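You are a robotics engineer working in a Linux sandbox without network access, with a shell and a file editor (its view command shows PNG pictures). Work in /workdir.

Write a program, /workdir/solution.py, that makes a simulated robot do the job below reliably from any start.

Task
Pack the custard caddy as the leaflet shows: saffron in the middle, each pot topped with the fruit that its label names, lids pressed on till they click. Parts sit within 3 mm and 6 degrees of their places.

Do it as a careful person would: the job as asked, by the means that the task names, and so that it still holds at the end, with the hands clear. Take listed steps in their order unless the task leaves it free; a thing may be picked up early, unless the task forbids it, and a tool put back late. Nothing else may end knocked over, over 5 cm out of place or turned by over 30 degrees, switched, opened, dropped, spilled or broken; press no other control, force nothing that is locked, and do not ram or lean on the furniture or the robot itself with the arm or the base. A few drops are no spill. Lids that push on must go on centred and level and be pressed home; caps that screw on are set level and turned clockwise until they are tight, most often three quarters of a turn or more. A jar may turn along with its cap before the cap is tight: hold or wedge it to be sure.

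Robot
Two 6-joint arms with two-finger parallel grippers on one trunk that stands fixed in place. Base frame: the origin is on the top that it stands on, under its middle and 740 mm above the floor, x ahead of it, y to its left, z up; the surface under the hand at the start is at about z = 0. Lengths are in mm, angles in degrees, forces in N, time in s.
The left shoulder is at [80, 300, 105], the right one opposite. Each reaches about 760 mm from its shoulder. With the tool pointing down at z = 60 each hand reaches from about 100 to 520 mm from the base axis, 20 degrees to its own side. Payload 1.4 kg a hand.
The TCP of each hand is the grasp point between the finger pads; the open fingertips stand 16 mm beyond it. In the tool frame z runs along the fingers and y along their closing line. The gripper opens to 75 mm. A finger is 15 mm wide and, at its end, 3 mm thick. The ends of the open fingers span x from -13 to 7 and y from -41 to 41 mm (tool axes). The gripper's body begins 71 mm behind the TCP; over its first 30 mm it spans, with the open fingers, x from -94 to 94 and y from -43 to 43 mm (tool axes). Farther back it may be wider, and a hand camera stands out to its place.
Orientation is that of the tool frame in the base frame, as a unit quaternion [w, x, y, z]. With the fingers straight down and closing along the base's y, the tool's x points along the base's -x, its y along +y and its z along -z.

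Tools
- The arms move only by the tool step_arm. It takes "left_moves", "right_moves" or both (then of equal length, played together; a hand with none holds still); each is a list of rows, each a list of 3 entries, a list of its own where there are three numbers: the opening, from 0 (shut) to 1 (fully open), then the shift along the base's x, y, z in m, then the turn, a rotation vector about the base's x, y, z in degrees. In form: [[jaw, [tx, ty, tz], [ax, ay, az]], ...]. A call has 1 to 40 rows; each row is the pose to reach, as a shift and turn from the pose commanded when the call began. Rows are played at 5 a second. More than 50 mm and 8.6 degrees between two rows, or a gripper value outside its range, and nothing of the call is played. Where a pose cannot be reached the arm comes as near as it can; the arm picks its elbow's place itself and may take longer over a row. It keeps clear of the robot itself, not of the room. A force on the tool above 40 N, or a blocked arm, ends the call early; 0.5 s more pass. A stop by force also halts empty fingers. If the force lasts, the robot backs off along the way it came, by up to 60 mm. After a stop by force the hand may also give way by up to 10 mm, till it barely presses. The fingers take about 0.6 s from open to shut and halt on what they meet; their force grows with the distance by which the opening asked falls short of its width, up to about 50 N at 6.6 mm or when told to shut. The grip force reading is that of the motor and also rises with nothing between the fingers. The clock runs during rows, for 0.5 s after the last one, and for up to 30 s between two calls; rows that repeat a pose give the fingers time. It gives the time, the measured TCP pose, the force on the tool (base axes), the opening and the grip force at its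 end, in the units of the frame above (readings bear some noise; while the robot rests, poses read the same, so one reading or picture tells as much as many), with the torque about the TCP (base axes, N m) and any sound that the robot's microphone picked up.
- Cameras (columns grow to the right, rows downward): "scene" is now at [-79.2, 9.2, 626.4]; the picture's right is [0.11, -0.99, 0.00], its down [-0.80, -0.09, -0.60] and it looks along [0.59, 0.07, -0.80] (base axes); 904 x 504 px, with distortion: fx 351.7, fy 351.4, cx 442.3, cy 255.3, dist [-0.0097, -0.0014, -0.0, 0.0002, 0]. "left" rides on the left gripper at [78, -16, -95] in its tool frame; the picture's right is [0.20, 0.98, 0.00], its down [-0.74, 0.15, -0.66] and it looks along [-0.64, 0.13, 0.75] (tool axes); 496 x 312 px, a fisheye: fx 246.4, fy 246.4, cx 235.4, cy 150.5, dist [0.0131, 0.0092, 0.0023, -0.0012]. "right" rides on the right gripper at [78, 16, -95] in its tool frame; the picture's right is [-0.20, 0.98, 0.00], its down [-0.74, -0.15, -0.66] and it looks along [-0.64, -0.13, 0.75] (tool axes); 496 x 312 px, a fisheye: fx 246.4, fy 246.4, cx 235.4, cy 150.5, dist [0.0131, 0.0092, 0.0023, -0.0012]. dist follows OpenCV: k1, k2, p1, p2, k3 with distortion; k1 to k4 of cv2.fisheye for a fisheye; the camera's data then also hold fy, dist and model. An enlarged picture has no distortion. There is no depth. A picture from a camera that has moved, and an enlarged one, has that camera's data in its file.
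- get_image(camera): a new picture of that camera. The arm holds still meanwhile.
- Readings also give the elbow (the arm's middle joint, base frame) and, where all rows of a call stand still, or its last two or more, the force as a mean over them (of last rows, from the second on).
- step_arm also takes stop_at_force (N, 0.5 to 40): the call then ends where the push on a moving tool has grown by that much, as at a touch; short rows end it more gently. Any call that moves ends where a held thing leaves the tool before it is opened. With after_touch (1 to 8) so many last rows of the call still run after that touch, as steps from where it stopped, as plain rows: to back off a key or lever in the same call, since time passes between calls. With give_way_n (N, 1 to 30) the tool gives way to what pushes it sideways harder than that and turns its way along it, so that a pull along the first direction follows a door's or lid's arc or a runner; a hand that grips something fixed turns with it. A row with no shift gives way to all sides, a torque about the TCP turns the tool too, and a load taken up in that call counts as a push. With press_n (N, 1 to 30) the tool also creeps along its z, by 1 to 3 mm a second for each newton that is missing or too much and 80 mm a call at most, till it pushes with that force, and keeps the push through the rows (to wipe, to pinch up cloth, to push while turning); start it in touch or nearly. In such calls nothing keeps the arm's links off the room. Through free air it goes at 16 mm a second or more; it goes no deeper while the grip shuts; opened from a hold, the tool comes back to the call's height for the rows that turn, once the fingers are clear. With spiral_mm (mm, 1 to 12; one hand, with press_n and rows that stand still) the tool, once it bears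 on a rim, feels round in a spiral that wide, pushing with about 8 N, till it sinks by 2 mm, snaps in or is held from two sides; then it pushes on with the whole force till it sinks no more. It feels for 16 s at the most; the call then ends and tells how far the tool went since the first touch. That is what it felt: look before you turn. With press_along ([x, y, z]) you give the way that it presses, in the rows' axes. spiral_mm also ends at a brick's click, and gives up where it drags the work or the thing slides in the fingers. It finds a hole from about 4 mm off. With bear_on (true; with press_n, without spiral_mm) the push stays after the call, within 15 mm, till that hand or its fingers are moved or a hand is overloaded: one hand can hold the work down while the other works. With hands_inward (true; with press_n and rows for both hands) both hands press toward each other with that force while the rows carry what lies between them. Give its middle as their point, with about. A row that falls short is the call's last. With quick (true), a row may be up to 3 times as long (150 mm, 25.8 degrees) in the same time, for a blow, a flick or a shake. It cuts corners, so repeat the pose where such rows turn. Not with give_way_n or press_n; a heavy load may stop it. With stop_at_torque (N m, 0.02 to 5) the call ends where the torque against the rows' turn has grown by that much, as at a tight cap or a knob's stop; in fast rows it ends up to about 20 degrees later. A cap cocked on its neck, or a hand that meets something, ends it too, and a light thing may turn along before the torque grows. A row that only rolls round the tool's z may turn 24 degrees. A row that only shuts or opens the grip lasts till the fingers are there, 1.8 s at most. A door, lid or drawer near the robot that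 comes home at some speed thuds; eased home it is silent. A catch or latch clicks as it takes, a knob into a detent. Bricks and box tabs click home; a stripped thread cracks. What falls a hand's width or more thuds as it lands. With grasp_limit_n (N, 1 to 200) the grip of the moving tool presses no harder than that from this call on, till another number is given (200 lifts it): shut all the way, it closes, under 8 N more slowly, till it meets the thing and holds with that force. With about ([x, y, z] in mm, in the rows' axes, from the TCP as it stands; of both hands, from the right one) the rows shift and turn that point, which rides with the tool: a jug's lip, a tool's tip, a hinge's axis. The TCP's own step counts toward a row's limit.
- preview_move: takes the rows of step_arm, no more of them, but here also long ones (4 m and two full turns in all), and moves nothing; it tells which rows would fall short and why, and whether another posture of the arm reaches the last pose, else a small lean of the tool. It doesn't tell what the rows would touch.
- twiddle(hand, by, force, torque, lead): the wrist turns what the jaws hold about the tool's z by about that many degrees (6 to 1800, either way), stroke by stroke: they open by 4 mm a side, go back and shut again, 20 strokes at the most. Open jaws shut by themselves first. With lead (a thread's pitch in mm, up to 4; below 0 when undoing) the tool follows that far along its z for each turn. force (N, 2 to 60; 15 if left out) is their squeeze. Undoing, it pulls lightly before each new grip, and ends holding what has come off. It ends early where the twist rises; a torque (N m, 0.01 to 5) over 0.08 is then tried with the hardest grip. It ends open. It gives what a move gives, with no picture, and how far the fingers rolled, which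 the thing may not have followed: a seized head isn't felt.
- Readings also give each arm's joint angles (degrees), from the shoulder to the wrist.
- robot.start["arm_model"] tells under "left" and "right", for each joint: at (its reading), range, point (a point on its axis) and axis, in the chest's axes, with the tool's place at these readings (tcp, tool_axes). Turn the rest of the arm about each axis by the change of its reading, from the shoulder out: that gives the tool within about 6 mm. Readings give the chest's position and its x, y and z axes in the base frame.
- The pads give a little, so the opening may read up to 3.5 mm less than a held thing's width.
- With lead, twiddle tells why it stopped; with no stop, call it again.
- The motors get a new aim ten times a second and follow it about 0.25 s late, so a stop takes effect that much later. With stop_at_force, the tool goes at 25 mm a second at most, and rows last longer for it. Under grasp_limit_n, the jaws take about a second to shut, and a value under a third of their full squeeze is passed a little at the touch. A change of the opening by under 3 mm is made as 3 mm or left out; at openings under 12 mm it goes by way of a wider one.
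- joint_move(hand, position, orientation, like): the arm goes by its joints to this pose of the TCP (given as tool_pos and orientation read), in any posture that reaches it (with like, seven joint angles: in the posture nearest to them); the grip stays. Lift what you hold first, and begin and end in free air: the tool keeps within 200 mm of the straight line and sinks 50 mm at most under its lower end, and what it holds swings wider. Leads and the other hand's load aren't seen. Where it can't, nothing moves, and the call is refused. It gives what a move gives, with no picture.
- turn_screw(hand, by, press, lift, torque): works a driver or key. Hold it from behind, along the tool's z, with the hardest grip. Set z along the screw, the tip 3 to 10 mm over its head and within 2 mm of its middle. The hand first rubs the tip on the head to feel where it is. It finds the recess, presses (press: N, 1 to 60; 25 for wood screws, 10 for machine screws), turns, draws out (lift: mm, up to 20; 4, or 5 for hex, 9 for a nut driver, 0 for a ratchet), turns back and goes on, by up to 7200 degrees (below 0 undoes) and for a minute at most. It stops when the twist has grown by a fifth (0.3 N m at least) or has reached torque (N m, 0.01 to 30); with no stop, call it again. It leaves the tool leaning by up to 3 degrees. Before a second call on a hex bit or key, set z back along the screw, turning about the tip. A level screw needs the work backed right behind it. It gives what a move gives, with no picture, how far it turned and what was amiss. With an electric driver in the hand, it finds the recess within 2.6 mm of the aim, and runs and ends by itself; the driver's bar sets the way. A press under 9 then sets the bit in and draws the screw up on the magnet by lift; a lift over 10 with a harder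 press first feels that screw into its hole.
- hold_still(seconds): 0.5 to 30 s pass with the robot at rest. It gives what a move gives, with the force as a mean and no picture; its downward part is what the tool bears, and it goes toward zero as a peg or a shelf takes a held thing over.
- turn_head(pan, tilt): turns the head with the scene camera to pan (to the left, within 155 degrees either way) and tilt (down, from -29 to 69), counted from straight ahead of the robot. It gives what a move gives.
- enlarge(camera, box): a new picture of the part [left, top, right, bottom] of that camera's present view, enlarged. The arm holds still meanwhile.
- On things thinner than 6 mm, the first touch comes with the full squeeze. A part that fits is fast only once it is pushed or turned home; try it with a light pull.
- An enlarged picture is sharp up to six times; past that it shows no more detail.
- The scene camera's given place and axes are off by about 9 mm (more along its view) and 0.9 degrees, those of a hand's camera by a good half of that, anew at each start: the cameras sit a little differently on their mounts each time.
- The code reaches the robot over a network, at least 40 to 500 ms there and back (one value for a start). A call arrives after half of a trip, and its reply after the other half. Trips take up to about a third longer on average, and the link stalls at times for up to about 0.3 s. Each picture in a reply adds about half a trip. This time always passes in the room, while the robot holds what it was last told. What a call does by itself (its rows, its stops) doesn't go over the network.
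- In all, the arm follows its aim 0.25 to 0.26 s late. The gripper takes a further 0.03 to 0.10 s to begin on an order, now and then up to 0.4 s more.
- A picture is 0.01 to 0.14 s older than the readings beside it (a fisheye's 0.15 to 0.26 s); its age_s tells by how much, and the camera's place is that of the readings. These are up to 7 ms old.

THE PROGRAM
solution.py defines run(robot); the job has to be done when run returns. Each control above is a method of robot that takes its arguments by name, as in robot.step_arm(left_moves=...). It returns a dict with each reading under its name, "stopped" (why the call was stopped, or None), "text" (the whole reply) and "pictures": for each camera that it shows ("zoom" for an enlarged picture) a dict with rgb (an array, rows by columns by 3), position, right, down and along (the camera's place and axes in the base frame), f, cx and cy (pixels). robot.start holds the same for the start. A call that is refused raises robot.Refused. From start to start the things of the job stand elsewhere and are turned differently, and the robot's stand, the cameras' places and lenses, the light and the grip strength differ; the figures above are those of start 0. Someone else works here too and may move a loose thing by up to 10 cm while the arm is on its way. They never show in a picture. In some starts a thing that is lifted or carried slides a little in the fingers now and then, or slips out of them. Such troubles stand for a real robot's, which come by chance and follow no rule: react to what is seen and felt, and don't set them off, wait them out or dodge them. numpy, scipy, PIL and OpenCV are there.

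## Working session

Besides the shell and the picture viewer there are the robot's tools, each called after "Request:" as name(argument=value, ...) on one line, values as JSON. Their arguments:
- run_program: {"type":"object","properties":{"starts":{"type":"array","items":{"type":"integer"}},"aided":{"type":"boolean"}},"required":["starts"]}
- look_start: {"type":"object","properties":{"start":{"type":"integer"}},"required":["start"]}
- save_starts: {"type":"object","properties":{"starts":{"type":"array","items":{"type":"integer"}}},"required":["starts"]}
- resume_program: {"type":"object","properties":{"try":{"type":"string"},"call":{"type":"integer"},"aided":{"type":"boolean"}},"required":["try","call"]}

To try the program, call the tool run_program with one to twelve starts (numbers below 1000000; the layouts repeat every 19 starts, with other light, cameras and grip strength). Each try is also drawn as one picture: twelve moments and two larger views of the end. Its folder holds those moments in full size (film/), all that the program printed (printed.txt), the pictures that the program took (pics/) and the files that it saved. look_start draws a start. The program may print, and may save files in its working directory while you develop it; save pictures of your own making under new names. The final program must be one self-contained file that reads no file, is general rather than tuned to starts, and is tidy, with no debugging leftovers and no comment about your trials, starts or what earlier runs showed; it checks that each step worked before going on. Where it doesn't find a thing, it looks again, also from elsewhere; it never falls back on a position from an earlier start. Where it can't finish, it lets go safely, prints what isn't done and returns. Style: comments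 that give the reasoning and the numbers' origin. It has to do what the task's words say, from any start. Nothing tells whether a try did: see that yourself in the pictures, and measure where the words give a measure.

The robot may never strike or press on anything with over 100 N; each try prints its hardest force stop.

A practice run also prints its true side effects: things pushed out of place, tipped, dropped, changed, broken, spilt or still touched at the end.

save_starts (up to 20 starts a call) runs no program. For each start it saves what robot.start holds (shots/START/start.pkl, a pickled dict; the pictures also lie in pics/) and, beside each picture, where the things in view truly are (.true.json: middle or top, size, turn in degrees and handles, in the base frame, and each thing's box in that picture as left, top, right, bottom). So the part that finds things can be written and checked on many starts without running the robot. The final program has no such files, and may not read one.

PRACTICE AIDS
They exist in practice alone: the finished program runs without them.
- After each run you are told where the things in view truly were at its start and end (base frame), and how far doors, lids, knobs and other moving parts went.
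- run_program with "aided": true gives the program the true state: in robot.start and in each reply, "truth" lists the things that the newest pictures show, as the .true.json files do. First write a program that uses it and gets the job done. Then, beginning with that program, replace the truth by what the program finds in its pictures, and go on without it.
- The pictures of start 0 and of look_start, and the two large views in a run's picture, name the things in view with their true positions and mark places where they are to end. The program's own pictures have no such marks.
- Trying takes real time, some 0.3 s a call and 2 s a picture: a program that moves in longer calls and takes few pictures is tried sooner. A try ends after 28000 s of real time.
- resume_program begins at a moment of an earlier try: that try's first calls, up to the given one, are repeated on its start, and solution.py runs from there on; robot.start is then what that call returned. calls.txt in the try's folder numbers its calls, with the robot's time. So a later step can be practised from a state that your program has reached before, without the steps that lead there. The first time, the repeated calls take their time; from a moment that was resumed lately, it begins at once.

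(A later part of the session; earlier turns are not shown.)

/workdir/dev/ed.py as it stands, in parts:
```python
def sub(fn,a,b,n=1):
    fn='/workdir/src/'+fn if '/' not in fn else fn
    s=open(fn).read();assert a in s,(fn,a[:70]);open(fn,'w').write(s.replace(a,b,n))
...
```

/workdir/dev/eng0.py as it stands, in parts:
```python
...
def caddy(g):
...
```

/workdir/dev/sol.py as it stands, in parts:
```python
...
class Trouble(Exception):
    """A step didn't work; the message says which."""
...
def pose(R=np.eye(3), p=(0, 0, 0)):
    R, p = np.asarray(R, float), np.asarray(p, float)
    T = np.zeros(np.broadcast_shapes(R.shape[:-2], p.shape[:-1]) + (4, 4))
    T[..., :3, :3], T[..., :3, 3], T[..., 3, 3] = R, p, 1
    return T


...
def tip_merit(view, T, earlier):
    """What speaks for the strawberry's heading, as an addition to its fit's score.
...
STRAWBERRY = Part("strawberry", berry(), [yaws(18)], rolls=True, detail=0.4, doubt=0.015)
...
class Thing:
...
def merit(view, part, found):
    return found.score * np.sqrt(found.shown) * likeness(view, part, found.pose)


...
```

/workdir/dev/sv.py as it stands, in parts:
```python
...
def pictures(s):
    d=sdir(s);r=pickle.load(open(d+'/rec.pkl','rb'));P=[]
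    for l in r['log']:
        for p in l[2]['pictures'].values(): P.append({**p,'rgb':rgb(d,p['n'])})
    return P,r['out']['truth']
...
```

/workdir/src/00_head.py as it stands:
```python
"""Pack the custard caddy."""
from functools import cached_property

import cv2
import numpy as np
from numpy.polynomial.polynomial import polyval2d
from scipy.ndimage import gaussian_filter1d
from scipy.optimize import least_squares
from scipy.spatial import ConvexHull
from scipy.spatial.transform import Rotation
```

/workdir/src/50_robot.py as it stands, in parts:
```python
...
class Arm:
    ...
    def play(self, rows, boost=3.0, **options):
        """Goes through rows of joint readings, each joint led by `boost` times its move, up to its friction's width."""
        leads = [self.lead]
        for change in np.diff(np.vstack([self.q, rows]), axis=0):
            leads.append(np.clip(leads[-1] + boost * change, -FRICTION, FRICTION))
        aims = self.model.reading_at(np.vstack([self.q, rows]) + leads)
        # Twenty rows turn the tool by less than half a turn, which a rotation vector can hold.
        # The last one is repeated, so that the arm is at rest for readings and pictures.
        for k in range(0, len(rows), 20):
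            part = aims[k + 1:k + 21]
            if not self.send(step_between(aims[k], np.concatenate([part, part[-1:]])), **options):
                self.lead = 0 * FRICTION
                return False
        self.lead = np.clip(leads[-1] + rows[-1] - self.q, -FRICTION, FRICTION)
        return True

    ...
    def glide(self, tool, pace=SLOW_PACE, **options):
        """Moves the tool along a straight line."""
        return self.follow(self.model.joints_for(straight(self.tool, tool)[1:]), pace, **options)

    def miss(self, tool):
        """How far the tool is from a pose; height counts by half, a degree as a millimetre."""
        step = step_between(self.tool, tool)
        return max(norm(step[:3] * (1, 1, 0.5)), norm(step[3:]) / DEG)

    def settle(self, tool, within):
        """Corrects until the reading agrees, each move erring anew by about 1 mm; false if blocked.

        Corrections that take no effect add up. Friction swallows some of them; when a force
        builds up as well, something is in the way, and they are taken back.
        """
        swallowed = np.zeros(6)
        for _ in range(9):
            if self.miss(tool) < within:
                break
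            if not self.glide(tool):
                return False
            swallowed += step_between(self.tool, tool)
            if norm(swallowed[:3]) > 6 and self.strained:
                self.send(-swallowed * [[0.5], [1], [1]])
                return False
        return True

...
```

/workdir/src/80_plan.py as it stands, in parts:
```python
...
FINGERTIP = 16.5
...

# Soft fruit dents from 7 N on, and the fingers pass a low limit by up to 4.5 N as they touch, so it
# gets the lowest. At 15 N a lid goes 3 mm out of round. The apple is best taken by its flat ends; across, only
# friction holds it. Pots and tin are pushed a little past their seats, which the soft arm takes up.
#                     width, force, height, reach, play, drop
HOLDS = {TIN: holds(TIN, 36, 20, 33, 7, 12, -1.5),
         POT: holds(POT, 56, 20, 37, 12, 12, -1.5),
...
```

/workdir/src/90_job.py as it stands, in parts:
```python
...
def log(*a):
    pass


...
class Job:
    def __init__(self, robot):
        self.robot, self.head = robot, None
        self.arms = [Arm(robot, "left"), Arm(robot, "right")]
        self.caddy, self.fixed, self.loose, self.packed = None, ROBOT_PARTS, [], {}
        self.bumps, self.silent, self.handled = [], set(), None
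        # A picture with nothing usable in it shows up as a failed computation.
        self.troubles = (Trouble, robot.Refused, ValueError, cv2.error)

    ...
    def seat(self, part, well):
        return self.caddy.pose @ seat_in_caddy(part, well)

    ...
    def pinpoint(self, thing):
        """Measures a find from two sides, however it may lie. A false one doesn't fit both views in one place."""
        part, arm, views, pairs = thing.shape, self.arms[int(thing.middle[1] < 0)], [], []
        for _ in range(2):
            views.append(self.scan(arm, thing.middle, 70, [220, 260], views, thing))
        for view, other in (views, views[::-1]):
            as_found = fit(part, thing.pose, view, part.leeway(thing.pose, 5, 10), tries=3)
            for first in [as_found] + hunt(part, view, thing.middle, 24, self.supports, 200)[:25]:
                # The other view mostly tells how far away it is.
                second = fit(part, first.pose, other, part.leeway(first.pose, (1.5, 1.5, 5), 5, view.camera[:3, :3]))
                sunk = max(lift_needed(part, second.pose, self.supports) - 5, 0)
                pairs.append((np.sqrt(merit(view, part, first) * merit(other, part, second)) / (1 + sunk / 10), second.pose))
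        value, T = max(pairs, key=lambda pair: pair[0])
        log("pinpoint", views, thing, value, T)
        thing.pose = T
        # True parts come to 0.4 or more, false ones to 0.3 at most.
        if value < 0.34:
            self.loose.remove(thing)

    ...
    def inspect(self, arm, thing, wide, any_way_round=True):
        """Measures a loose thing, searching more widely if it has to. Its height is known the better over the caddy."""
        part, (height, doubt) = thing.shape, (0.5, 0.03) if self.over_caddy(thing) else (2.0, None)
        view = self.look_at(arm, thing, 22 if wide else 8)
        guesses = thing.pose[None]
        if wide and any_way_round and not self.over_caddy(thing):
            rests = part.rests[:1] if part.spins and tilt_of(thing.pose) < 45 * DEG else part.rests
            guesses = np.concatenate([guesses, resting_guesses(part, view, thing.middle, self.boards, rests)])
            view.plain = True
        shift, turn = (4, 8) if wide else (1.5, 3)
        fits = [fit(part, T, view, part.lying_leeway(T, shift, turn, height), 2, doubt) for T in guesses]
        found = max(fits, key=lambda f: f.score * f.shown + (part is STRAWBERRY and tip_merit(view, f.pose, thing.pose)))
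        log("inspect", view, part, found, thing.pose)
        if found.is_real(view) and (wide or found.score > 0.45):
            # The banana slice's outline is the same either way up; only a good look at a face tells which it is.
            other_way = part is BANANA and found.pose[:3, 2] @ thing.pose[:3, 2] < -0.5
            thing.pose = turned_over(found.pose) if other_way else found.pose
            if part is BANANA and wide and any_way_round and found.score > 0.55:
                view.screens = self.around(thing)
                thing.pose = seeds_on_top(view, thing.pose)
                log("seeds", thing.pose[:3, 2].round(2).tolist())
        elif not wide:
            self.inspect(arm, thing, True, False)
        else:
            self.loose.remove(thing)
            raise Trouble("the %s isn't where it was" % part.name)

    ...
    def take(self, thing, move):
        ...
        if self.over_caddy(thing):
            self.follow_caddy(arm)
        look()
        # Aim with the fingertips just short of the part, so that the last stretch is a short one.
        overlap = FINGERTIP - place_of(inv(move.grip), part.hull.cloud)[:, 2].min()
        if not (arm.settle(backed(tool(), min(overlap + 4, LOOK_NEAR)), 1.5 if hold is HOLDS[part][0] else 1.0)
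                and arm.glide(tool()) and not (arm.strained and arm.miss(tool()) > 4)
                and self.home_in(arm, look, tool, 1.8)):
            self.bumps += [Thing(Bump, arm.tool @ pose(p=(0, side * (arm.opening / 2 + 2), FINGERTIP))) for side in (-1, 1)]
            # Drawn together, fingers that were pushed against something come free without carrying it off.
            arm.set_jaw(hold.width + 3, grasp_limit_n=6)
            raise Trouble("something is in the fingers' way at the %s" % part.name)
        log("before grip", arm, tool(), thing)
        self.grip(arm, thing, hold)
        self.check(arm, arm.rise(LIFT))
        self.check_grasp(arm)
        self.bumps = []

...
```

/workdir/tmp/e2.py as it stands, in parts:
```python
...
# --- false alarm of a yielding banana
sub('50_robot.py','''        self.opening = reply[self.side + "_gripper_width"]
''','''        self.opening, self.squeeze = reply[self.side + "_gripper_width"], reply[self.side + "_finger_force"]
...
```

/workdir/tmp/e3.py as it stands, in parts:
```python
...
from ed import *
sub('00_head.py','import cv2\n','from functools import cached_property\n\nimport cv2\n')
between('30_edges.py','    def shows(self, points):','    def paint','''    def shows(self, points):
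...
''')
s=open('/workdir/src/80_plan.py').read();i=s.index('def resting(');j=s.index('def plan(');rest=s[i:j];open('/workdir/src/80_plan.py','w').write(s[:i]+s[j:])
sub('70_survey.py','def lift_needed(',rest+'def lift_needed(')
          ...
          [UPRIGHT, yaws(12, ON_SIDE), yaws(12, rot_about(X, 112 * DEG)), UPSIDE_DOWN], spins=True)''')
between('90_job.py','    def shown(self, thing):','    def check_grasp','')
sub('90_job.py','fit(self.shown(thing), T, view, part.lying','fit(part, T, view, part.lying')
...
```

```bash
cd /workdir && cat src/30_edges.py
```

```text
# ---------------------------------------------------------------------------
# Fitting shapes to pictures. A shape lists samples of the edges that it shows
# to an eye, one a row: the point, the direction along the edge, a direction
# across it, and the change of colour expected on crossing that way. A colour
# is three logarithms: of the brightness, of red over green and of green over
# blue. Differences of these don't depend on the light or the colour cast.
# ---------------------------------------------------------------------------

POINT, ALONG, ACROSS, CHANGE = slice(0, 3), slice(3, 6), slice(6, 9), slice(9, 12)


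def brighter(size):
    return [size, 0, 0]


def any_change(size):
    """An edge of about this contrast, which may go either way."""
    return [size, np.nan, np.nan]


def edge_rows(points, along, across, change):
    return np.hstack([np.broadcast_to(np.asarray(a, float), points.shape)
                      for a in (points, along, across, change)])


def line(a, b, across, count, change):
    a, b = np.asarray(a, float), np.asarray(b, float)
    share = (np.arange(count)[:, None] + 1) / (count + 1)
    return edge_rows(a + share * (b - a), unit(b - a), across, change)


def rectangle(x0, x1, y0, y1, z, spacing, change):
    nx, ny = max(2, round((x1 - x0) / spacing)), max(2, round((y1 - y0) / spacing))
    return np.vstack([line((x0, y0, z), (x1, y0, z), -Y, nx, change),
                      line((x0, y1, z), (x1, y1, z), Y, nx, change),
                      line((x0, y0, z), (x0, y1, z), -X, ny, change),
                      line((x1, y0, z), (x1, y1, z), X, ny, change)])


def arc(radius, z, change, eye=X, span=(0, 180), count=48, centre=(0, 0)):
    """The part of a level circle that lies `span` degrees either way from the eye's side."""
    angle = (np.arange(count) + 0.5) * 360 / count - 180
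    angle = angle[(abs(angle) >= span[0]) & (abs(angle) <= span[1])] * DEG
    angle = angle + np.arctan2(eye[1], eye[0])
    out = np.stack([np.cos(angle), np.sin(angle), 0 * angle], 1)
    return edge_rows(radius * out + [centre[0], centre[1], z], np.cross(UP, out), out, change)


class Convex:
    """The hull of some points, its faces coloured by `paint(centres, normals)`.

    Colours count against the white of the table and the boards. The edges that show
    are the outline, and the creases between faces of unlike colour.
    """

    def __init__(self, cloud, paint, count):
        hull = ConvexHull(cloud)
        self.cloud, self.count, self.planes = cloud[hull.vertices], count, hull.equations
        a, b, c = cloud[hull.simplices.T]
        self.centres, areas = (a + b + c) / 3, np.cumsum(norm(np.cross(b - a, c - a)))
        self.fair_sample = np.searchsorted(areas, (np.arange(100) + 0.5) * areas[-1] / 100)
        self.colours = np.broadcast_to(paint(self.centres, self.planes[:, :3]), self.centres.shape)
        face, corner = np.nonzero(hull.neighbors > np.arange(len(self.planes))[:, None])
        self.faces = np.stack([face, hull.neighbors[face, corner]], 1)
        self.starts = cloud[hull.simplices[face, (corner + 1) % 3]]
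        self.spans = cloud[hull.simplices[face, (corner + 2) % 3]] - self.starts
        self.crease = norm(np.diff(self.colours[self.faces], axis=1)[:, 0]) > 0.15

    def edges(self, eye):
        facing = (self.planes @ np.r_[eye, 1] > 0)[self.faces]
        shown = np.flatnonzero((facing[:, 0] != facing[:, 1]) | (facing[:, 0] & self.crease))
        ends = np.cumsum(norm(np.cross(self.spans[shown], unit(self.starts[shown] - eye))))
        at = (np.arange(self.count) + 0.5) * ends[-1] / self.count
        pick = np.searchsorted(ends, at)
        k = shown[pick]
        share = (ends[pick] - at) / np.diff(ends, prepend=0)[pick]
        points = self.starts[k] + share[:, None] * self.spans[k]
        near, far = np.where(facing[k, :1], self.faces[k], self.faces[k, ::-1]).T
        across = unit(np.cross(self.spans[k], points - eye))
        across *= np.sign(np.sum(across * (points - self.centres[near]), 1))[:, None]
        change = facing[k].all(1)[:, None] * self.colours[far] - self.colours[near]
        return edge_rows(points, unit(np.cross(across, points - eye)), across, change)


class View:
    """An enlarged picture (these have no distortion) and the pose of its camera.

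    It is `plain` while the things of interest are seen against the white table. Pixels marked
    in `hidden` show nothing of interest, and the things listed in `screens` hide what is behind them.
    """

    def __init__(self, picture, camera):
        self.rgb = np.asarray(picture["rgb"])
        self.f, self.centre = picture["f"], np.array([picture["cx"], picture["cy"]])
        self.size = np.array(self.rgb.shape[1::-1])
        self.camera, self.plain, self.screens = camera, True, []
        self.hidden = np.zeros(self.rgb.shape[:2], np.uint8)
        self._colours = {}

    @property
    def eye(self):
        return self.camera[:3, 3]

    @property
    def projection(self):
        """The matrix that takes a direction from the eye to its pixel."""
        return np.array([[self.f, 0, self.centre[0]], [0, self.f, self.centre[1]], [0, 0, 1]]) @ self.camera[:3, :3].T

    def colours(self, blur):
        """The smoothed picture's colours; 8 is added to quieten the grain in the dark."""
        if blur not in self._colours:
            rgb = cv2.GaussianBlur(self.rgb.astype(np.float32), (0, 0), blur) + 8
            log = np.log(rgb)
            self._colours[blur] = np.dstack([np.log(cv2.cvtColor(rgb, cv2.COLOR_RGB2GRAY)), log[..., :2] - log[..., 1:]])
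        return self._colours[blur]

    @cached_property
    def white(self):
        """The table's colour, for the table fills most of a wide picture."""
        return np.median(self.colours(1.5)[::5, ::5][self.hidden[::5, ::5] == 0], 0)

    @cached_property
    def against_table(self):
        return self.colours(1.5) - self.white

    @cached_property
    def screened(self):
        """The silhouettes of the screens."""
        mask = 0 * self.hidden
        for thing in self.screens:
            self.paint(mask, thing.outline)
        return mask

    def sample(self, image, points):
        """The values of an image the size of this view where it shows the points."""
        x, y = np.moveaxis(np.clip(np.rint(self.project(points)), 0, self.size - 1).astype(int), -1, 0)
        return image[y, x]

    def depth(self, points):
        return (points - self.eye) @ self.camera[:3, 2]

    def project(self, points):
        local = (points - self.eye) @ self.camera[:3, :3]
        return self.centre + self.f * local[..., :2] / np.maximum(local[..., 2:], 1.0)

    def ray(self, pixel):
        flat = (np.asarray(pixel, float) - self.centre) / self.f
        return unit(flat @ self.camera[:3, :2].T + self.camera[:3, 2])

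    def point_at_height(self, pixel, z):
        ray = self.ray(pixel)
        return self.eye + ray * (z - self.eye[2]) / np.minimum(ray[..., 2:], -1e-3)

    def shows(self, points):
        pixels = self.project(points)
        shown = np.all((pixels > 2) & (pixels < self.size - 3), -1) & (self.sample(self.hidden, points) == 0)
        steps = np.array([2, 7, 15, 27, 44, 66])[:, None, None]
        for thing in self.screens:
            near = shown & (norm(points - thing.middle) < norm(thing.shape.solid.half) + steps.max())
            if near.any():
                shown[near] = thing.distance(points[near] + steps * unit(self.eye - points[near])).min(0) > 0
        return shown

    def paint(self, mask, points, margin=0.0):
        """Fills the silhouette of convex points, widened by `margin` mm, in a mask."""
        points = points[self.depth(points) > 15]
        if len(points) >= 3:
            hull = cv2.convexHull(np.clip(self.project(points), -9000, 9000).astype(np.int32))
            cv2.fillConvexPoly(mask, hull, 1)
            width = round(2 * margin * self.f / self.depth(points).mean())
            if width > 1:
                cv2.polylines(mask, [hull], True, 1, min(width, 200))
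        return mask

    def hide(self, points, margin=0.0):
        self.paint(self.hidden, points, margin)


class Crossings:
    """For one shape in one view: how much of an edge there is along each sample's normal."""

    def __init__(self, shape, T, view, basis, reach):
        rows = shape.edges(place_of(inv(T), view.eye))
        self.expected = len(rows)
        rows = rows[view.shows(place_of(T, rows[:, POINT]))]
        self.view, self.points = view, rows[:, POINT]
        points = place_of(T, self.points)
        self.pixels = view.project(points)
        along = unit(view.project(points + 0.05 * rows[:, ALONG] @ T[:3, :3].T) - self.pixels)
        across = view.project(points + 0.05 * rows[:, ACROSS] @ T[:3, :3].T) - self.pixels
        self.normal = along @ np.array([[0.0, 1], [-1, 0]])
        self.normal *= np.sign(np.sum(self.normal * across, 1))[:, None]
        self.slopes = self.slopes_at(T, basis)
        # Sample no finer than the shape's own detail, so that big soft edges look sharp.
        self.pixels_per_mm = view.f / max(view.depth(T[:3, 3]), 40.0)
        self.pitch = float(np.clip(np.round(2 * shape.detail * self.pixels_per_mm) / 2, 1, 4))
        wanted = reach * self.pixels_per_mm if reach else 2.5 * norm(self.slopes).max(initial=0)
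        self.half = int(np.clip(wanted / self.pitch, 3, 90))
        self.strength = self.measure(along, rows[:, CHANGE]) if len(rows) else np.zeros((0, 2 * self.half + 1))

    def offsets_at(self, T):
        moved_to = self.view.project(place_of(T, self.points))
        return np.sum((moved_to - self.pixels) * self.normal, -1)

    def slopes_at(self, T, basis):
        return ((self.offsets_at(moved(T, 1e-3 * basis.T)) - self.offsets_at(T)) / 1e-3).T

    def measure(self, along, change):
        steps = np.arange(-self.half - 3, self.half + 4)[:, None] * self.pitch
        colours = 0.0
        for side in (-1.5, 0.0, 1.5):
            at = self.pixels[:, None] + steps * self.normal[:, None] + side * self.pitch * along[:, None]
            colours = colours + cv2.remap(self.view.colours(0.7 * self.pitch), at.astype(np.float32), None,
                                          cv2.INTER_LINEAR, borderMode=cv2.BORDER_REPLICATE) / 3
        # Brightness is sharp: half of a change falls within one sample either side. The cameras
        # smear hue, so that is compared three samples either side.
        light, hue = colours[:, 4:-2, 0] - colours[:, 2:-4, 0], colours[:, 6:, 1:] - colours[:, :-6, 1:]
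        wanted_light, wanted_hue = change[:, :1], np.nan_to_num(change[:, 1:])
        by_light = light / (0.5 * wanted_light + 1e-6)
        by_light = np.where(np.isnan(change[:, 1:2]), abs(by_light), np.maximum(by_light, 0))
        # Where the hue changes it decides, for a shadow can reverse the brightness; that only sharpens.
        like = np.einsum("nsc,nc->ns", hue, unit(wanted_hue))
        unlike = np.sqrt(np.maximum(norm(hue) ** 2 - like ** 2, 0))
        by_hue = np.clip((like - 0.5 * unlike) / (0.6 * norm(wanted_hue)[:, None] + 1e-6), 0, 1.5)
        if not self.view.plain:
            by_hue = np.minimum(norm(hue) / 0.25 + abs(light) / 0.15, 1.5)
        by_hue *= 0.8 + 0.5 * np.sqrt(abs(light) / (0.5 * abs(wanted_light) + 0.1))
        return np.where(norm(wanted_hue)[:, None] > 0.2, by_hue, by_light)

    def nearest(self, width):
        """The best edge within about `width` samples of each sample: its offset and strength."""
        s, k = self.strength, np.arange(len(self.strength))
        peak = (s[:, 1:-1] >= s[:, :-2]) & (s[:, 1:-1] > s[:, 2:])
        near = np.exp(-0.5 * (np.arange(1 - self.half, self.half) / width) ** 2)
        j = np.argmax(np.tanh(s[:, 1:-1]) * peak * near, 1) + 1
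        left, top, right = s[k, j - 1], s[k, j], s[k, j + 1]
        fine = np.clip(0.5 * (left - right) / np.minimum(left - 2 * top + right, -1e-9), -0.5, 0.5)
        return j - self.half + fine, top * peak[k, j - 1]


class Fit:
    """A fitted pose, the share of the edges in view that were found, and the share in view.

    `weight` times a step from the pose gives that step in standard deviations.
    """

    def __init__(self, T, score=0.0, shown=0.0, weight=np.zeros((6, 6))):
        self.pose, self.score, self.shown, self.weight = T, score, shown, weight

    def is_real(self, view):
        """A true fit finds a third of a part's edges by their hues, or half by any change; a false one far fewer."""
        return self.score > (0.25 if view.plain else 0.38)


def freedom(shift, turn=0.0, axes=np.eye(3), lever=(0, 0, 0)):
    """Columns: the steps of one standard deviation that a fit may make.

    Shifts (mm) and turns (degrees) count along `axes`; the turns are about the point that
    lies at `lever` from the shape's origin.
    """
    shifts = (axes * np.broadcast_to(shift, 3)).T
    turns = (axes * np.broadcast_to(turn, 3) * DEG).T
    steps = np.vstack([np.hstack([shifts, 0 * shifts]),
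                       np.hstack([np.cross(lever, turns), turns])])
    return steps[norm(steps) > 0].T


def search(shape, T, view, basis, rng):
    """Random search, coarse to fine, for the step that lays most samples on edges."""
    c = Crossings(shape, T, view, basis, None)
    count, samples = basis.shape[1], np.arange(len(c.strength))
    mean, spread = np.zeros(count), np.eye(count)
    for share in (0.12, 0.08, 0.05, 0.03, 0.02):
        trials = mean + rng.standard_normal((700, count)) @ spread.T
        trials[0] = mean
        blur = max(0.8, share * c.half / 2.5)
        strength = gaussian_filter1d(np.tanh(c.strength ** 2), blur, axis=1) * max(1.0, blur)
        strength[:, [0, -1]] = 0
        at = np.clip(np.rint(trials @ c.slopes.T / c.pitch).astype(int) + c.half, 0, 2 * c.half)
        found = strength[samples, at].sum(1) / (len(samples) + 1)
        best = trials[np.argsort(0.004 * np.sum(trials ** 2, 1) - found)[:24]]
        mean = best[:5].mean(0)
        spread = np.linalg.cholesky((best - mean).T @ (best - mean) / 20 + 1e-4 * np.eye(count))
    return moved(T, basis @ mean)


def refine(shape, T, view, basis, prior):
    """Gauss-Newton on the nearest edges, in ever narrower windows, held gently to `prior`."""
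    unbasis = np.linalg.pinv(basis)
    for width in (4.0, 2.5, 1.5, 1.0, 1.0):
        c = Crossings(shape, T, view, basis, 3 * width * shape.detail)
        offset, strength = c.nearest(width)
        slopes, trust = c.slopes / c.pitch, np.tanh(strength ** 2)
        drift, z = unbasis @ step_between(prior, T), np.zeros(basis.shape[1])
        for _ in range(4):
            # Neighbouring samples err alike, so each is given an error of a whole sample.
            weights = trust / (1 + ((offset - slopes @ z) / (0.5 * width)) ** 2)
            z = np.linalg.solve(slopes.T @ (weights[:, None] * slopes) + np.eye(len(z)),
                                slopes.T @ (weights * offset) - drift)
        T = moved(T, basis @ z)
    hits = trust * np.exp(-0.5 * (offset - slopes @ z) ** 2)
    values, vectors = np.linalg.eigh(slopes.T @ (weights[:, None] * slopes))
    return Fit(T, hits.sum() / max(len(hits), 12), len(hits) / c.expected,
               (vectors * np.sqrt(np.maximum(values, 0))).T @ unbasis)


def fit(shape, guesses, view, leeway, tries=1, doubt=None):
    """The best Fit of a shape in a view, from one or more guesses at its pose.

    `leeway` is a freedom, or a function that gives the freedom for a guess. A shape that is
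    larger than its model looks nearer; `doubt` is that share, which is taken out again.
    """
    rng, best = np.random.default_rng(0), None
    for guess in np.reshape(guesses, (-1, 4, 4)):
        nearer = np.r_[(doubt or shape.doubt) * (view.eye - guess[:3, 3]), 0, 0, 0]
        basis = np.column_stack([leeway(guess) if callable(leeway) else leeway, nearer])
        for _ in range(tries):
            T = guess
            for share in (1.0, 0.4):
                T = search(shape, T, view, share * basis, rng)
            result = refine(shape, T, view, basis, guess)
            result.pose = moved(result.pose, -nearer * (np.linalg.pinv(basis)[-1] @ step_between(guess, result.pose)))
            if best is None or result.score * result.shown > best.score * best.shown:
                best = result
    return best
```

```bash
cd /workdir && cat src/40_shapes.py; cat dev/ed.py
```

```text
# ---------------------------------------------------------------------------
# The shapes. Sizes and colour changes were measured in enlarged pictures from
# several sides. `detail` (mm) is the step at which a shape's edges are sampled.
# ---------------------------------------------------------------------------

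CADDY_TOP, WELL_FLOOR = 28.7, 11.2
WELL_DEPTH = CADDY_TOP - WELL_FLOOR
# Heights in a pot: the custard, the shoulder on which the lid comes to sit, and the rim.
CUSTARD_TOP, SHOULDER, RIM = 43.8, 45.3, 53.0
# Each label's well (mm from the middle well) and its ink's colour against the wood.
WELLS = {"apple": (-50, 50), "banana": (50, 50), "strawberry": (-50, -50), "grape": (50, -50)}
INKS = {"apple": (-0.38, -0.35, 0.25), "banana": (0.09, 0.0, 0.55),
        "strawberry": (-0.59, 0.5, -0.1), "grape": (-0.65, 0.2, -0.4)}


class Caddy:
    """Origin: on the table under the middle well; the labels read along x."""

    name, detail, doubt = "caddy", 0.5, 0.0
    solid = Prism((-100, -105, 0), (100, 100, CADDY_TOP),
                  hollows=[bore(18.55, WELL_FLOOR)] + [bore(28.55, WELL_FLOOR, *xy) for xy in WELLS.values()])

    def __init__(self, filled=()):
        rows = [rectangle(-100, 100, -105, 100, CADDY_TOP, 12, any_change(0.2))]
        if "tin" not in filled:
            rows.append(arc(18.55, 26.8, brighter(0.25), count=20))
        for name, (x, y) in WELLS.items():
            ink, middle = np.array(INKS[name]), 61 * np.sign(x)
            rows.append(rectangle(middle - 30.85, middle + 30.85, y - 50.85, y - 34.15, 29.2, 6, -ink))
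            # The yellow ring differs from the wood in hue alone, which the cameras smear.
            if name != "banana":
                rows.append(arc(33.4, 29, brighter(-0.7 * ink[0]), count=28, centre=(x, y)))
                rows.append(arc(31.2, 29, brighter(0.7 * ink[0]), count=28, centre=(x, y)))
            if name not in filled:
                rows.append(arc(28.55, 26.8, brighter(0.25), count=28, centre=(x, y)))
        self.rows = np.vstack(rows)

    def edges(self, eye):
        return self.rows


class Fingers:
    """The dark outline of the fingers as their own camera sees it; origin: the TCP."""

    detail, doubt = 0.2, 0.0
    # x, y beyond half the opening, z
    INNER = np.array([[-45.3, 1.8, -30], [-6.7, -0.1, 14.6], [5, 0.3, 16.4]])
    OUTER = np.array([[6.2, 2.9, 14], [6.15, 4.9, 3], [6.35, 7.5, -12], [7.1, 16.6, -35]])
    CORNERS = np.array([[-7, 0, 16], [6, 0, 16.5], [6, 3, 16], [-7, 3, 15], [6.4, 7.5, -12],
                        [8, 0, -12], [-30, 0, -12], [-30, 7.5, -12], [-70, 2, -60], [11, 2, -60],
                        [11, 30, -60], [-70, 30, -60]])

    def __init__(self, opening):
        rows, self.solids = [], []
        for side in (-1, 1):
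            def placed(points):
                return (points + Y * opening / 2) * [1, side, 1]
            for nodes, counts, across in ((self.INNER, (16, 10), -side), (self.OUTER, (8, 6, 8), side)):
                nodes = placed(nodes)
                rows += [line(a, b, across * Y, n, brighter(0.5))
                         for a, b, n in zip(nodes, nodes[1:], counts)]
            self.solids += [placed(self.CORNERS[:8]), placed(self.CORNERS[4:])]
        self.rows = np.vstack(rows)

    def edges(self, eye):
        return self.rows


class Board:
    name, solid = "board", Prism((-130, -120, 0), (130, 120, 10))


class Leaflet:
    """Origin: the middle of its foot, z running up the card, which leans back."""

    name, lean, solid = "leaflet", 17 * DEG, Prism((0, -215, 0), (12, 215, 300))


class Post:
    """The column that carries the head, with room for the wrist's links that follow the hand."""

    name, solid = "post", Prism((-200, -110, 0), (25, 110, 700))


class Plate:
    """What an arm is bolted on, with the margin that the robot itself keeps from it."""

    name, solid = "plate", Prism((-70, -125, 0), (75, 125, 56))


class Bump:
    """Whatever a fingertip has run into. Origin: that tip, z along the finger."""

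    name, solid = "bump", Prism((-4, -2, -2), (4, 2, 4))


class Part:
    """A loose thing. Origin: the middle of its underside when it sits as in the caddy.

    `rests` are the attitudes in which it can lie on a flat top. A part that `spins` looks the
    same at any turn about its z. One that `rolls` is too round to show a tilt; it is taken as it lies.
    """

    def __init__(self, name, hull, rests, spins=False, rolls=False, detail=0.25, doubt=0.008, hue_spread=0.17,
                 hollows=()):
        self.name, self.hull, self.spins, self.rolls = name, hull, spins, rolls
        self.detail, self.doubt, self.hue_spread = detail, doubt, hue_spread
        self.rests = np.concatenate([np.reshape(R, (-1, 3, 3)) for R in rests])
        self.solid = Prism(hull.cloud.min(0), hull.cloud.max(0), spins or rolls, hollows)

    def edges(self, eye):
        return self.hull.edges(eye)

    def leeway(self, T, shift, turn, axes=np.eye(3)):
        """The freedom for fitting it near this pose, less the turns that don't show.

        A round part's heading shows only faintly, so it is never known as well as another's.
        """
        own = np.diag([0, 0, 2] if self.rolls else [1, 1, not self.spins])
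        turns = T[:3, :3] @ own @ T[:3, :3].T @ (axes * turn) * DEG
        directions, sizes, _ = np.linalg.svd(turns)
        return np.hstack([freedom(shift, 0, axes),
                          freedom(0, np.round(sizes / DEG, 3), directions, T[:3, :3] @ self.solid.middle)])

    def lying_leeway(self, T, shift, turn, height=2.0):
        """The same for a part at rest, which is level unless it is taken to lean on something."""
        slant = np.arccos(np.clip(self.rests[:, 2] @ T[2, :3], -1, 1)).min()
        tilt = turn if slant > 5 * DEG else 1.0
        return self.leeway(T, (shift, shift, height), (tilt, tilt, turn))


class Tin(Part):
    """A gold ring shines on the near side of its cap."""

    def edges(self, eye):
        return np.vstack([self.hull.edges(eye)]
                         + [arc(radius, 38.6, any_change(0.3), eye, (0, 85), 36) for radius in (16.3, 17.2)])


class Pot(Part):
    """From afar the clear wall hardly shows beside the custard; from near its foot and sides do, too."""

    CUSTARD = Convex(turned((26.6, 4), (26.6, 42.5)), lambda c, n: (-0.1, 0.1, 0.55), 48)

    def edges(self, eye):
        if norm(eye) > 450:
            return np.vstack([self.CUSTARD.edges(eye), arc(26.7, 42.4, brighter(-0.12), eye, (0, 70), 40),
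                              arc(24.6, 52.9, brighter(-0.15), eye, (0, 75), 40),
                              arc(25.4, 52.9, any_change(0.25), eye, (95, 180), 40),
                              arc(28.1, SHOULDER, any_change(0.2), eye, (0, 80), 30)])
        faint = any_change(0.15)
        sides = rot_about(UP, np.array([-1, 1]) * np.arccos(28.1 / max(norm(eye[:2]), 28.2))) @ unit(eye * [1, 1, 0])
        return np.vstack([self.CUSTARD.edges(eye), arc(28, 1, faint, eye, (0, 70), 40),
                          arc(26.7, 42.3, faint, eye, (0, 70), 30), arc(28.1, SHOULDER, faint, eye, (0, 100), 30),
                          arc(23.7, RIM, faint, eye, (0, 70), 30), arc(25.3, RIM, faint, eye, (80, 180), 40)]
                         + [line(28.1 * side, 28.1 * side + SHOULDER * UP, side, 7, faint) for side in sides])


class Lid(Part):
    """A clear dome on a frosted skirt.

    From afar the skirt's top shows as a bright ring. From near all its edges show, but the
    hand's shadow may darken any of its faces.
    """

    def edges(self, eye):
        if norm(eye) > 450:
            skirt = [arc(26.6, 8.1, brighter(0.25), count=56), arc(29.55, 8.1, brighter(-0.17), count=40)]
        else:
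            # Seen edge-on, the rings fall together and would fit any straight line, so they count for less.
            faint, count = any_change(0.15), int(np.clip(120 * abs(unit(eye - 4 * UP)[2]), 10, 48))
            skirt = [arc(26.6, 8.1, faint, count=count), arc(29.55, 8.1, faint, count=count),
                     arc(26.6, 0, faint, eye, (115, 180), count), arc(29.55, 0, any_change(0.25), eye, (0, 70), count)]
        return np.vstack([self.hull.edges(eye), *skirt])


class Banana(Part):
    """Its face is brighter than its rim when it lies flat, but darker when it stands on edge."""

    def edges(self, eye):
        rows = self.hull.edges(eye)
        change = rows[:, CHANGE]
        change[norm(change[:, 1:]) < 0.2] = any_change(0.25)
        return rows


class Squeezed:
    """A soft part as it looks when pressed to a share of its width along an axis of its own."""

    def __init__(self, part, axis, share):
        self.part, self.detail, self.doubt = part, part.detail, 0.02
        self.strain = np.eye(3) + (share - 1) * np.outer(axis, axis)

    def edges(self, eye):
        middle = self.part.solid.middle
        rows = self.part.edges(middle + np.linalg.solve(self.strain, eye - middle))
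        return edge_rows(middle + (rows[:, POINT] - middle) @ self.strain, rows[:, ALONG] @ self.strain,
                         rows[:, ACROSS], rows[:, CHANGE])


def yaws(count, R=np.eye(3), span=360):
    return rot_about(UP, np.arange(count) * span * DEG / count) @ R


def wedge(radius, angle, half_length, long_radius, skin, flesh):
    """A piece of an ellipsoid with cut ends. It lies on a cut face, its skin toward +y."""
    x, swing = grid(np.linspace(-half_length, half_length, 13), np.linspace(0, angle, 9))
    r = radius * np.sqrt(1 - (x / long_radius) ** 2)
    cloud = np.vstack([np.stack([x, r * np.cos(swing), r * np.sin(swing)], 1), [-half_length * X, half_length * X]])
    cuts = np.array([X, -X, -UP, [0, -np.sin(angle), np.cos(angle)]])
    return Convex(cloud - Y * radius / 2,
                  lambda c, n: np.where((n @ cuts.T).max(1, keepdims=True) > 0.999, flesh, skin), 80)


def berry():
    """The strawberry's radius is a quartic in the direction. Its tip points along +y, away from the green leaves."""
    x, y, z = BALL.T
    even = [[15.63, -2.98, -1.15, 3.34, 0.64], [1.16, 0.92, -4.07, 0.3, 0], [-0.3, 0.18, 2.57, 0, 0],
            [-0.93, -1.04, 0, 0, 0]]
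    odd = [[-0.85, 1.64, 2.87, -2.97], [-1.39, -2.4, 1.08, 0], [0.33, -1.76, 0, 0], [0.37, 0, 0, 0]]
    radius = polyval2d(x, y, even) + z * polyval2d(x, y, odd)
    cloud = np.maximum(BALL * radius[:, None] + 14.5 * UP, (-99, -99, 0))
    return Convex(cloud, lambda c, n: (-1.3, 0.95, 0.0), 70)


def tip_merit(view, T, earlier):
    """What speaks for the strawberry's heading, as an addition to its fit's score.

    Its outline is a rounded triangle, and from near a wrong corner may fit better by 0.1. So
    the earlier heading holds, unless green shows where the leaves would be (worth up to 0.2).
    """
    def colours(points):
        return view.sample(view.colours(2), place_of(T, points))
    leaves = np.vstack([ring(2, 0, 6), ring(4.5, 0, 12)]) @ ON_SIDE.T + (2.7, -15.2, 15.5)
    light, red, _ = (colours(leaves) - np.median(colours(9 * BALL + 14 * UP), 0)).T
    facing = -unit(place_of(inv(T), view.eye))[1]
    green = np.mean((red < -0.5) & (light < 0.6))
    return (green - 0.3) * np.clip(facing + 0.25, 0, 0.3) + 0.08 * T[:3, 1] @ earlier[:3, 1]


def turned_over(T):
    """The other pose in which the banana slice fills the same space."""
    return T @ pose(UPSIDE_DOWN, 2 * BANANA.solid.middle)


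def seeds_on_top(view, T):
    """The banana slice's pose with its seeds toward its own z; unchanged if no face is in full view.

    Six seeds lie 3.4 mm from the middle of one face, and the other face is plain. The ring is
    sought at every turn and up to 2.5 mm off. Where it is, five of its dots are darker than their
    gaps by 0.09 or more; on the plain face the grain makes up to 0.03 of that.
    """
    facing = T if place_of(inv(T), view.eye)[2] > BANANA.solid.middle[2] else turned_over(T)
    face = facing @ pose(p=2 * BANANA.solid.middle)
    if unit(place_of(inv(face), view.eye))[2] < 0.3 or not view.shows(place_of(face, ring(6, 0))).all():
        return T
    # The face is redrawn square on, at two pixels a millimetre.
    x, y = np.mgrid[-28:29, -28:29] / 2
    pixels = view.project(place_of(face, np.dstack([x, y, 0 * x]))).astype(np.float32)
    light = cv2.remap(view.colours(0.5)[..., 0], pixels, None, cv2.INTER_LINEAR)
    dark = cv2.GaussianBlur(light, (0, 0), 2.6) - cv2.GaussianBlur(light, (0, 0), 1.0)
    centres = np.stack(grid(range(23, 34), range(23, 34)), 1)[:, None, None]
    rings = ring(6.8, 0, 60)[:, :2].reshape(6, 10, 2)
    dots = dark[tuple(np.moveaxis(np.rint(centres + rings).astype(int), -1, 0))]
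    gaps = np.roll(dots.reshape(-1, 60), 5, 1).reshape(dots.shape)
    return facing if np.sort(dots - gaps, 1)[:, 1].max() > 0.05 else turned_over(facing)


BALL = turned(*[(np.sin(a), np.cos(a)) for a in np.linspace(0.01, np.pi - 0.01, 15)], count=28)
UPRIGHT, ON_SIDE, UPSIDE_DOWN = rot_about(X, np.array([0, 90, 180]) * DEG)
POT = Pot("pot", Convex(turned((28.1, 0), (28.1, SHOULDER), (25.4, RIM)), lambda c, n: (-0.1, 0.16, 0.7), 40),
          [UPRIGHT, yaws(12, ON_SIDE), UPSIDE_DOWN], spins=True, hue_spread=0.09, hollows=[bore(23.6, CUSTARD_TOP)])
LID = Lid("lid", Convex(turned((29.55, 0), (29.44, 25), (26.8, 33), (23.5, 39), (20.6, 42.1)),
                        lambda c, n: any_change(-0.2), 40),
          [UPRIGHT, yaws(12, ON_SIDE), yaws(12, rot_about(X, 112 * DEG)), UPSIDE_DOWN], spins=True)
TIN = Tin("tin", Convex(turned((17.4, 0), (18.05, 29.6), (18.03, 38.4)), lambda c, n: np.where(
    c[:, 2:] > 29.6, (-1.0, 0.9, 0.14), (-0.45, 0.3, 1.1)), 90),
    [UPRIGHT, yaws(12, ON_SIDE), UPSIDE_DOWN], spins=True, hue_spread=0.22)
BANANA = Banana("banana", Convex(turned((13.05, 0), (14.55, 1.9), (14.55, 14.4), (13.05, 16.3)), lambda c, n: np.where(
    abs(n[:, 2:]) > 0.99, (0.15, 0.06, 0.32), (-0.1, 0.09, 0.42)), 70),
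    [UPRIGHT, yaws(6, ON_SIDE, 180)], spins=True, hue_spread=0.09)
GRAPE = Part("grape", Convex(BALL * (12.1, 11, 11.1) + 10.9 * UP, lambda c, n: (-1.1, 0.5, -0.12), 50),
             [yaws(4, span=180)], rolls=True, doubt=0.012)
STRAWBERRY = Part("strawberry", berry(), [yaws(18)], rolls=True, detail=0.4, doubt=0.015)
APPLE = Part("apple", wedge(24.2, 64 * DEG, 18, 25.15, (-0.7, 0.7, 0.36), (-0.1, 0.06, 0.3)), [yaws(12)])
LEMON = Part("lemon", wedge(24, 58 * DEG, 25, 31, (-0.3, 0.1, 1.2), (-0.35, 0.0, 0.5)), [yaws(12)])


def seat_in_caddy(part, well):
    x, y = WELLS.get(well, (0, 0))
    z = {TIN: 0, POT: 0, LID: SHOULDER}.get(part, CUSTARD_TOP)
    return standing(x, y, WELL_FLOOR + z)
def sub(fn,a,b,n=1):
    fn='/workdir/src/'+fn if '/' not in fn else fn
    s=open(fn).read();assert a in s,(fn,a[:70]);open(fn,'w').write(s.replace(a,b,n))
def between(fn,a,b,new):
    """replace from the start of a up to (not including) b"""
    fn='/workdir/src/'+fn if '/' not in fn else fn
    s=open(fn).read();i=s.index(a);j=s.index(b,i+1) if b else len(s);open(fn,'w').write(s[:i]+new+s[j:])
```

```bash
cd /workdir && cp -r src tmp/src_bak13 && cat > dev/e_tidy.py <<'EOF'
from ed import *
sub('00_head.py','"""Pack the custard caddy."""\n','''"""Packs the custard caddy in the leaflet's order: the saffron tin, four pots, their fruits, four lids.

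The scene camera finds everything to a few millimetres. That is too coarse for the seats, and the
arms' readings are degrees off, so each arm is first calibrated against the caddy, and each part
is then measured with the hand's own camera: before the grip, in the fingers, and at its seat.
All measuring is done by fitting the known shapes to the edges in enlarged pictures.

A step that doesn't work raises Trouble. The hands are then emptied and drawn back, everything
is sought anew, and the work goes on from what is found.
"""
''')
sub('30_edges.py','''            log = np.log(rgb)
            self._colours[blur] = np.dstack([np.log(cv2.cvtColor(rgb, cv2.COLOR_RGB2GRAY)), log[..., :2] - log[..., 1:]])
''','''            light, logs = np.log(cv2.cvtColor(rgb, cv2.COLOR_RGB2GRAY)), np.log(rgb)
            self._colours[blur] = np.dstack([light, logs[..., :2] - logs[..., 1:]])
''')
sub('90_job.py','''                pairs.append((np.sqrt(merit(view, part, first) * merit(other, part, second)) / (1 + sunk / 10), second.pose))
''','''                both = np.sqrt(merit(view, part, first) * merit(other, part, second))
                pairs.append((both / (1 + sunk / 10), second.pose))
''')
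sub('90_job.py','''        found = max(fits, key=lambda f: f.score * f.shown + (part is STRAWBERRY and tip_merit(view, f.pose, thing.pose)))
''','''        found = max(fits, key=lambda f: f.score * f.shown
                    + (tip_merit(view, f.pose, thing.pose) if part is STRAWBERRY else 0))
''')
sub('90_job.py','''            self.bumps += [Thing(Bump, arm.tool @ pose(p=(0, side * (arm.opening / 2 + 2), FINGERTIP))) for side in (-1, 1)]
''','''            tips = [(0, side * (arm.opening / 2 + 2), FINGERTIP) for side in (-1, 1)]
            self.bumps += [Thing(Bump, arm.tool @ pose(p=tip)) for tip in tips]
''')
sub('80_plan.py','''# Soft fruit dents from 7 N on, and the fingers pass a low limit by up to 4.5 N as they touch, so it
# gets the lowest. At 15 N a lid goes 3 mm out of round. The apple is best taken by its flat ends; across, only
# friction holds it. Pots and tin are pushed a little past their seats, which the soft arm takes up.
''','''# Soft fruit dents from 7 N on, and the fingers pass a low limit by up to 4.5 N as they touch, so it
# gets the lowest. At 15 N a lid goes 3 mm out of round. The apple is best taken by its flat ends;
# across, only friction holds it. Pots and tin are pushed a little past their seats, which the soft
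# arm takes up.
''')
sub('50_robot.py','''        """Goes through rows of joint readings, each joint led by `boost` times its move, up to its friction's width."""
''','''        """Goes through rows of joint readings. Each joint is led by `boost` times its move, up to its friction."""
''')
sub('50_robot.py','''        Corrections that take no effect add up. Friction swallows some of them; when a force
        builds up as well, something is in the way, and they are taken back.
        """
        swallowed = np.zeros(6)
        for _ in range(9):
            if self.miss(tool) < within:
                break
            if not self.glide(tool):
''','''        The later ones get less lead, or they would swing to and fro. Corrections that take no
        effect add up. Friction swallows some of them; when a force builds up as well, something
        is in the way, and they are taken back.
        """
        swallowed = np.zeros(6)
        for boost in (3, 1.5, 1) + (0.5,) * 6:
            if self.miss(tool) < within:
                break
            if not self.glide(tool, boost=boost):
''')
sub('90_job.py','''        self.troubles = (Trouble, robot.Refused, ValueError, cv2.error)''','''        self.troubles = (Trouble, robot.Refused, ValueError, IndexError, ArithmeticError, cv2.error)''')
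EOF
cd dev && python3 e_tidy.py && cd .. && awk 'length > 120 {print FILENAME": "FNR": "length}' src/*.py; ./build.sh dev/trace.py && cat dev/trace.py | head -120; python3 -c "
import numpy as np; print(issubclass(np.linalg.LinAlgError, ValueError))"
```

```text
import traceback as _tb
np.set_printoptions(suppress=True,linewidth=200,precision=1)
_L=[];_F=open('trace.txt','w');_S={}
_NM={'pot':'custard pot','lid':'dome lid','tin':'saffron tin','banana':'banana slice','grape':'seedless grape','strawberry':'ripe strawberry','apple':'apple piece','lemon':'lemon wedge'}
def _st(A,B):
    s=step_between(A,B);return '%s %s'%(s[:3].round(1),(s[3:]/DEG).round(1))
def _snap(tag,v,shape,T):
    im=np.clip(v.rgb[...,::-1]*min(2.5,130/max(v.rgb.mean(),1)),0,255).astype(np.uint8).copy()
    rows=shape.edges(place_of(inv(T),v.eye));W=place_of(T,rows[:,:3]);P=v.project(W)
    for p,o in zip(P,v.shows(W)):
        if abs(p).max()<5000: cv2.circle(im,(int(p[0]*8),int(p[1]*8)),10,(0,255,0) if o else (255,0,0),-1,cv2.LINE_AA,3)
    cv2.imwrite('dbg_%04d_%s.jpg'%(_S['R'].n,tag),im)
def _pack(v): return dict(n=v.n,camera=v.camera,f=v.f,centre=v.centre,hidden=np.packbits(v.hidden),white=v.white,screens=[(x.shape.name,x.pose) for x in v.screens])
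def _truths(shape):
    R=_S['R'];j=_S['job'];tr=R.truth or [];c=[x for x in tr if x['name']=='custard caddy'] or _S.get('c');_S['c']=c
    if not c: return []
    M=j.caddy.pose@inv(standing(*c[0]['centre'][:2],0,c[0]['yaw']*DEG)@pose(p=(0,2.5,0)))
    L=[(place_of(M,x['centre']),x['tilt']) for x in tr if x['name']==_NM[shape.name]]
    return [(p,t) for p,t in L if min([norm(y.middle-p) for y in j.packed.values() if y.shape is shape]+[99])>9]
def _true(shape,T):
    m=place_of(T,shape.solid.middle);L=_truths(shape)
    if not L: return ' TRUE none'
    p,t=min(L,key=lambda x:norm(x[0]-m));return ' TRUE off %s t%d'%((m-p).round(),t)
def _scene(th):
    j=_S['job'];return dict(supports=[(x.shape.name,x.pose) for x in j.boards+[j.caddy]+list(j.packed.values())],truths=_truths(th.shape))
_vi=View.__init__
def _vi2(self,picture,camera): _vi(self,picture,camera);self.n=picture.get('n')
View.__init__=_vi2
_wb=way_between
def way_between(*a):
    _S['way']=None;p=_wb(*a);m,q0,q1,pts,things=a
    if p is not None:
        tl=m.tool_at(p);mg=np.vstack([clearances(tl,pts,things),own_room(m,tl,pts)+12]);nm=['table']+[t.shape.name for t in things]+['own']
        bad=['%s %.1f (ends %.1f %.1f)'%(n,x.min(),x[0],x[-1]) for n,x in zip(nm,mg) if x.min()<5]
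        if bad: print(_S['R'].n,'way',*bad,file=_F,flush=True)
    return p
def log(tag,*a):
    R=_S['R'];t=''
    if tag=='plan' or tag=='TROUBLE': _save()
    if tag in('caddy','inspect','in hand','placed'):
        v,shape,f,T=a[:4];m=pose(p=shape.solid.middle)
        t='%s sc %.2f sh %.2f d %s tilt %.0f'%(shape.name,f.score,f.shown,_st(T@m,f.pose@m),tilt_of(f.pose)/DEG);_snap(tag.replace(' ','')+'_'+shape.name,v,a[4] if len(a)>4 else shape,f.pose)
        if tag in('in hand','placed'): t+=' '+_S['slid']
        _L.append((tag,R.n,shape.name,dict(camera=v.camera,f=v.f,centre=v.centre,hidden=np.packbits(v.hidden),guess=T,pose=f.pose,score=f.score)))
        if tag=='placed' and R.truth:
            c=[x for x in R.truth if x['name']=='custard caddy'];k=[x for x in R.truth if x['name']==_NM[shape.name]]
            if k:
                x=min(k,key=lambda x:norm(np.array(x['centre'])-(f.pose@m)[:3,3]));t+=' TRUE tilt %s z %s'%(x['tilt'],x['foot_top_z'])
                if c: t+=' local %s'%place_of(inv(standing(*c[0]['centre'][:2],0,c[0]['yaw']*DEG)@pose(p=(0,2.5,0))),x['centre'])+' yaw %.0f'%((x['yaw']-c[0]['yaw']+180)%360-180)+' seen %s yaw %.0f'%(place_of(inv(_S['job'].caddy.pose),(f.pose@m)[:3,3]),yaw_of(inv(_S['job'].caddy.pose)@f.pose)/DEG)
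    elif tag=='survey': _S['known']=list(a[0].loose);t=' '.join('%s%s'%(x.shape.name[:3],x.middle.round().astype(int).tolist()) for x in [a[0].caddy]+a[0].loose).replace(', ',',')
    elif tag=='search':
        v=a[1];t=' '.join('%s%s'%(x.shape.name[:3],x.middle.round().astype(int).tolist()) for x in a[0].loose if x not in _S.get('known',[])).replace(', ',',')
    elif tag=='fallen':
        v,th,f,place=a;t='%s %s t%.0f %.2f %.2f %.2f'%(th.shape.name,th.middle.round(),tilt_of(f.pose)/DEG,f.score,f.shown,likeness(v,th.shape,f.pose))+_true(th.shape,f.pose)
        _L.append((tag,R.n,th.shape.name,dict(views=[_pack(v)],pose=f.pose,place=place,**_scene(th))))
    elif tag=='pinpoint':
        vs,th,val,T=a;t='%s %s t%.0f -> t%.0f value %.2f'%(th.shape.name,th.middle.round(),tilt_of(th.pose)/DEG,tilt_of(T)/DEG,val)+_true(th.shape,T);_snap('pin_'+th.shape.name,vs[1],th.shape,T)
        _L.append((tag,R.n,th.shape.name,dict(views=[_pack(v) for v in vs],guess=th.pose,pose=T,value=val,**_scene(th))))
    elif tag=='calibrated': t='%s fingers %.2f resid %s'%(a[0].side,a[1].score,np.array([norm(step_between(c,a[0].model.tool_at(q)@a[0].model.mount)[:3]) for q,c in a[2]]).round(1))
    elif tag=='opened':
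        if a[0]>-1.2: return
        t='%.1f'%a[0]
    elif tag=='slid':
        _S['slid']='(%.2f %.2f)'%a;return
    elif tag=='way':
        _S['way']=a;return
    elif tag=='plan': t='%s %s cost %.1f %s final %s lean %.0f at %s'%(a[0].name,a[1],a[2].cost,a[2].arm.side,(a[2].goal.final,a[2].goal.any_spin,HOLDS[a[0]].index(a[2].hold)),180-tilt_of(a[2].grip)/DEG,a[3].middle.round())
    elif tag in('before grip','above','down'):
        r=a[0].reply;t='%s F %s w %.1f %s %s'%(_st(a[1],a[0].tool),r[a[0].side+'_force'],a[0].opening,a[2] if tag!='before grip' else '',r['stopped'] or '')
        t+=' '+' '.join(l for l in r['text'].splitlines() if 'sound' in l.lower() or 'click' in l.lower() or 'hear' in l.lower() or 'reach' in l.lower())
    elif tag=='slip': t='%s at %s: %s'%(a[1].thing.shape.name,a[1].thing.middle.round(),a[0].reply['stopped'])
    elif tag=='gripped': t='w %.1f f %.1f'%(a[0].opening,a[0].reply[a[0].side+'_finger_force'])
    else: t=' '.join(str(x) for x in a)
    print(R.n,tag,t,file=_F,flush=True)
_SH={x.name:x for x in (POT,LID,TIN,BANANA,GRAPE,STRAWBERRY,APPLE,LEMON,Board,Leaflet,Post,Plate,Caddy)}
def _save():
    j=_S['job'];f=lambda L:[(t.shape.name,t.pose) for t in L]
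    if j.caddy is not None: _pk.dump(dict(start=_S['R'].start,caddy=j.caddy.pose,fixed=f(j.fixed),loose=f(j.loose),packed=[(p.name,w,t.pose) for (p,w),t in j.packed.items()],head=j.head.camera,arms=[(a.model.errors,a.lead,a.jaw,a.calibrated) for a in j.arms]),open('state_%04d.pkl'%_S['R'].n,'wb'))
def _load(R,fn,n):
    d=_pk.load(open(fn,'rb'));now=R.start;R.start=d['start'];j=Job(R);f=lambda L:[Thing(_SH[n],T) for n,T in L];R.n=n
    j.caddy=Thing(Caddy,d['caddy']);j.fixed=f(d['fixed']);j.loose=f(d['loose']);j.packed={(_SH[p],w):Thing(_SH[p],T) for p,w,T in d['packed']}
    j.head=Head.__new__(Head);j.head.lens=Lens(R,'scene');j.head.camera=d['head'];j.head.calibrated=True
    r=R.hold_still(seconds=0.5)
    for a,(e,lead,jaw,c) in zip(j.arms,d['arms']):
        a.model=ArmModel(a.side,a.model.given_mount,e);a.lead,a.jaw,a.calibrated=lead,jaw,c;a.note(r)
    return j
_RESUME=None
def _experiment(job):
    try: job.pack_all();job.clear_hands()
    except Trouble as t: log('TROUBLE',t);job.work()
def run(robot):
    R=_S['R']=Rec(robot);t0=_tm.time();c0=_tm.process_time();job=_S['job']=_load(R,*_RESUME) if _RESUME else Job(R)
    try: _experiment(job) if _RESUME else (job.work(),job.report())
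    except (Exception,KeyboardInterrupt): print(_tb.format_exc()[-300:]);print(_tb.format_exc(),file=_F)
    finally:
        R.dump(L=_L,models={a.side:(a.model.given_mount,a.model.errors) for a in job.arms});print('calls',R.n,'real %.0f cpu %.0f'%(_tm.time()-t0,_tm.process_time()-c0));_F.flush()
True
```

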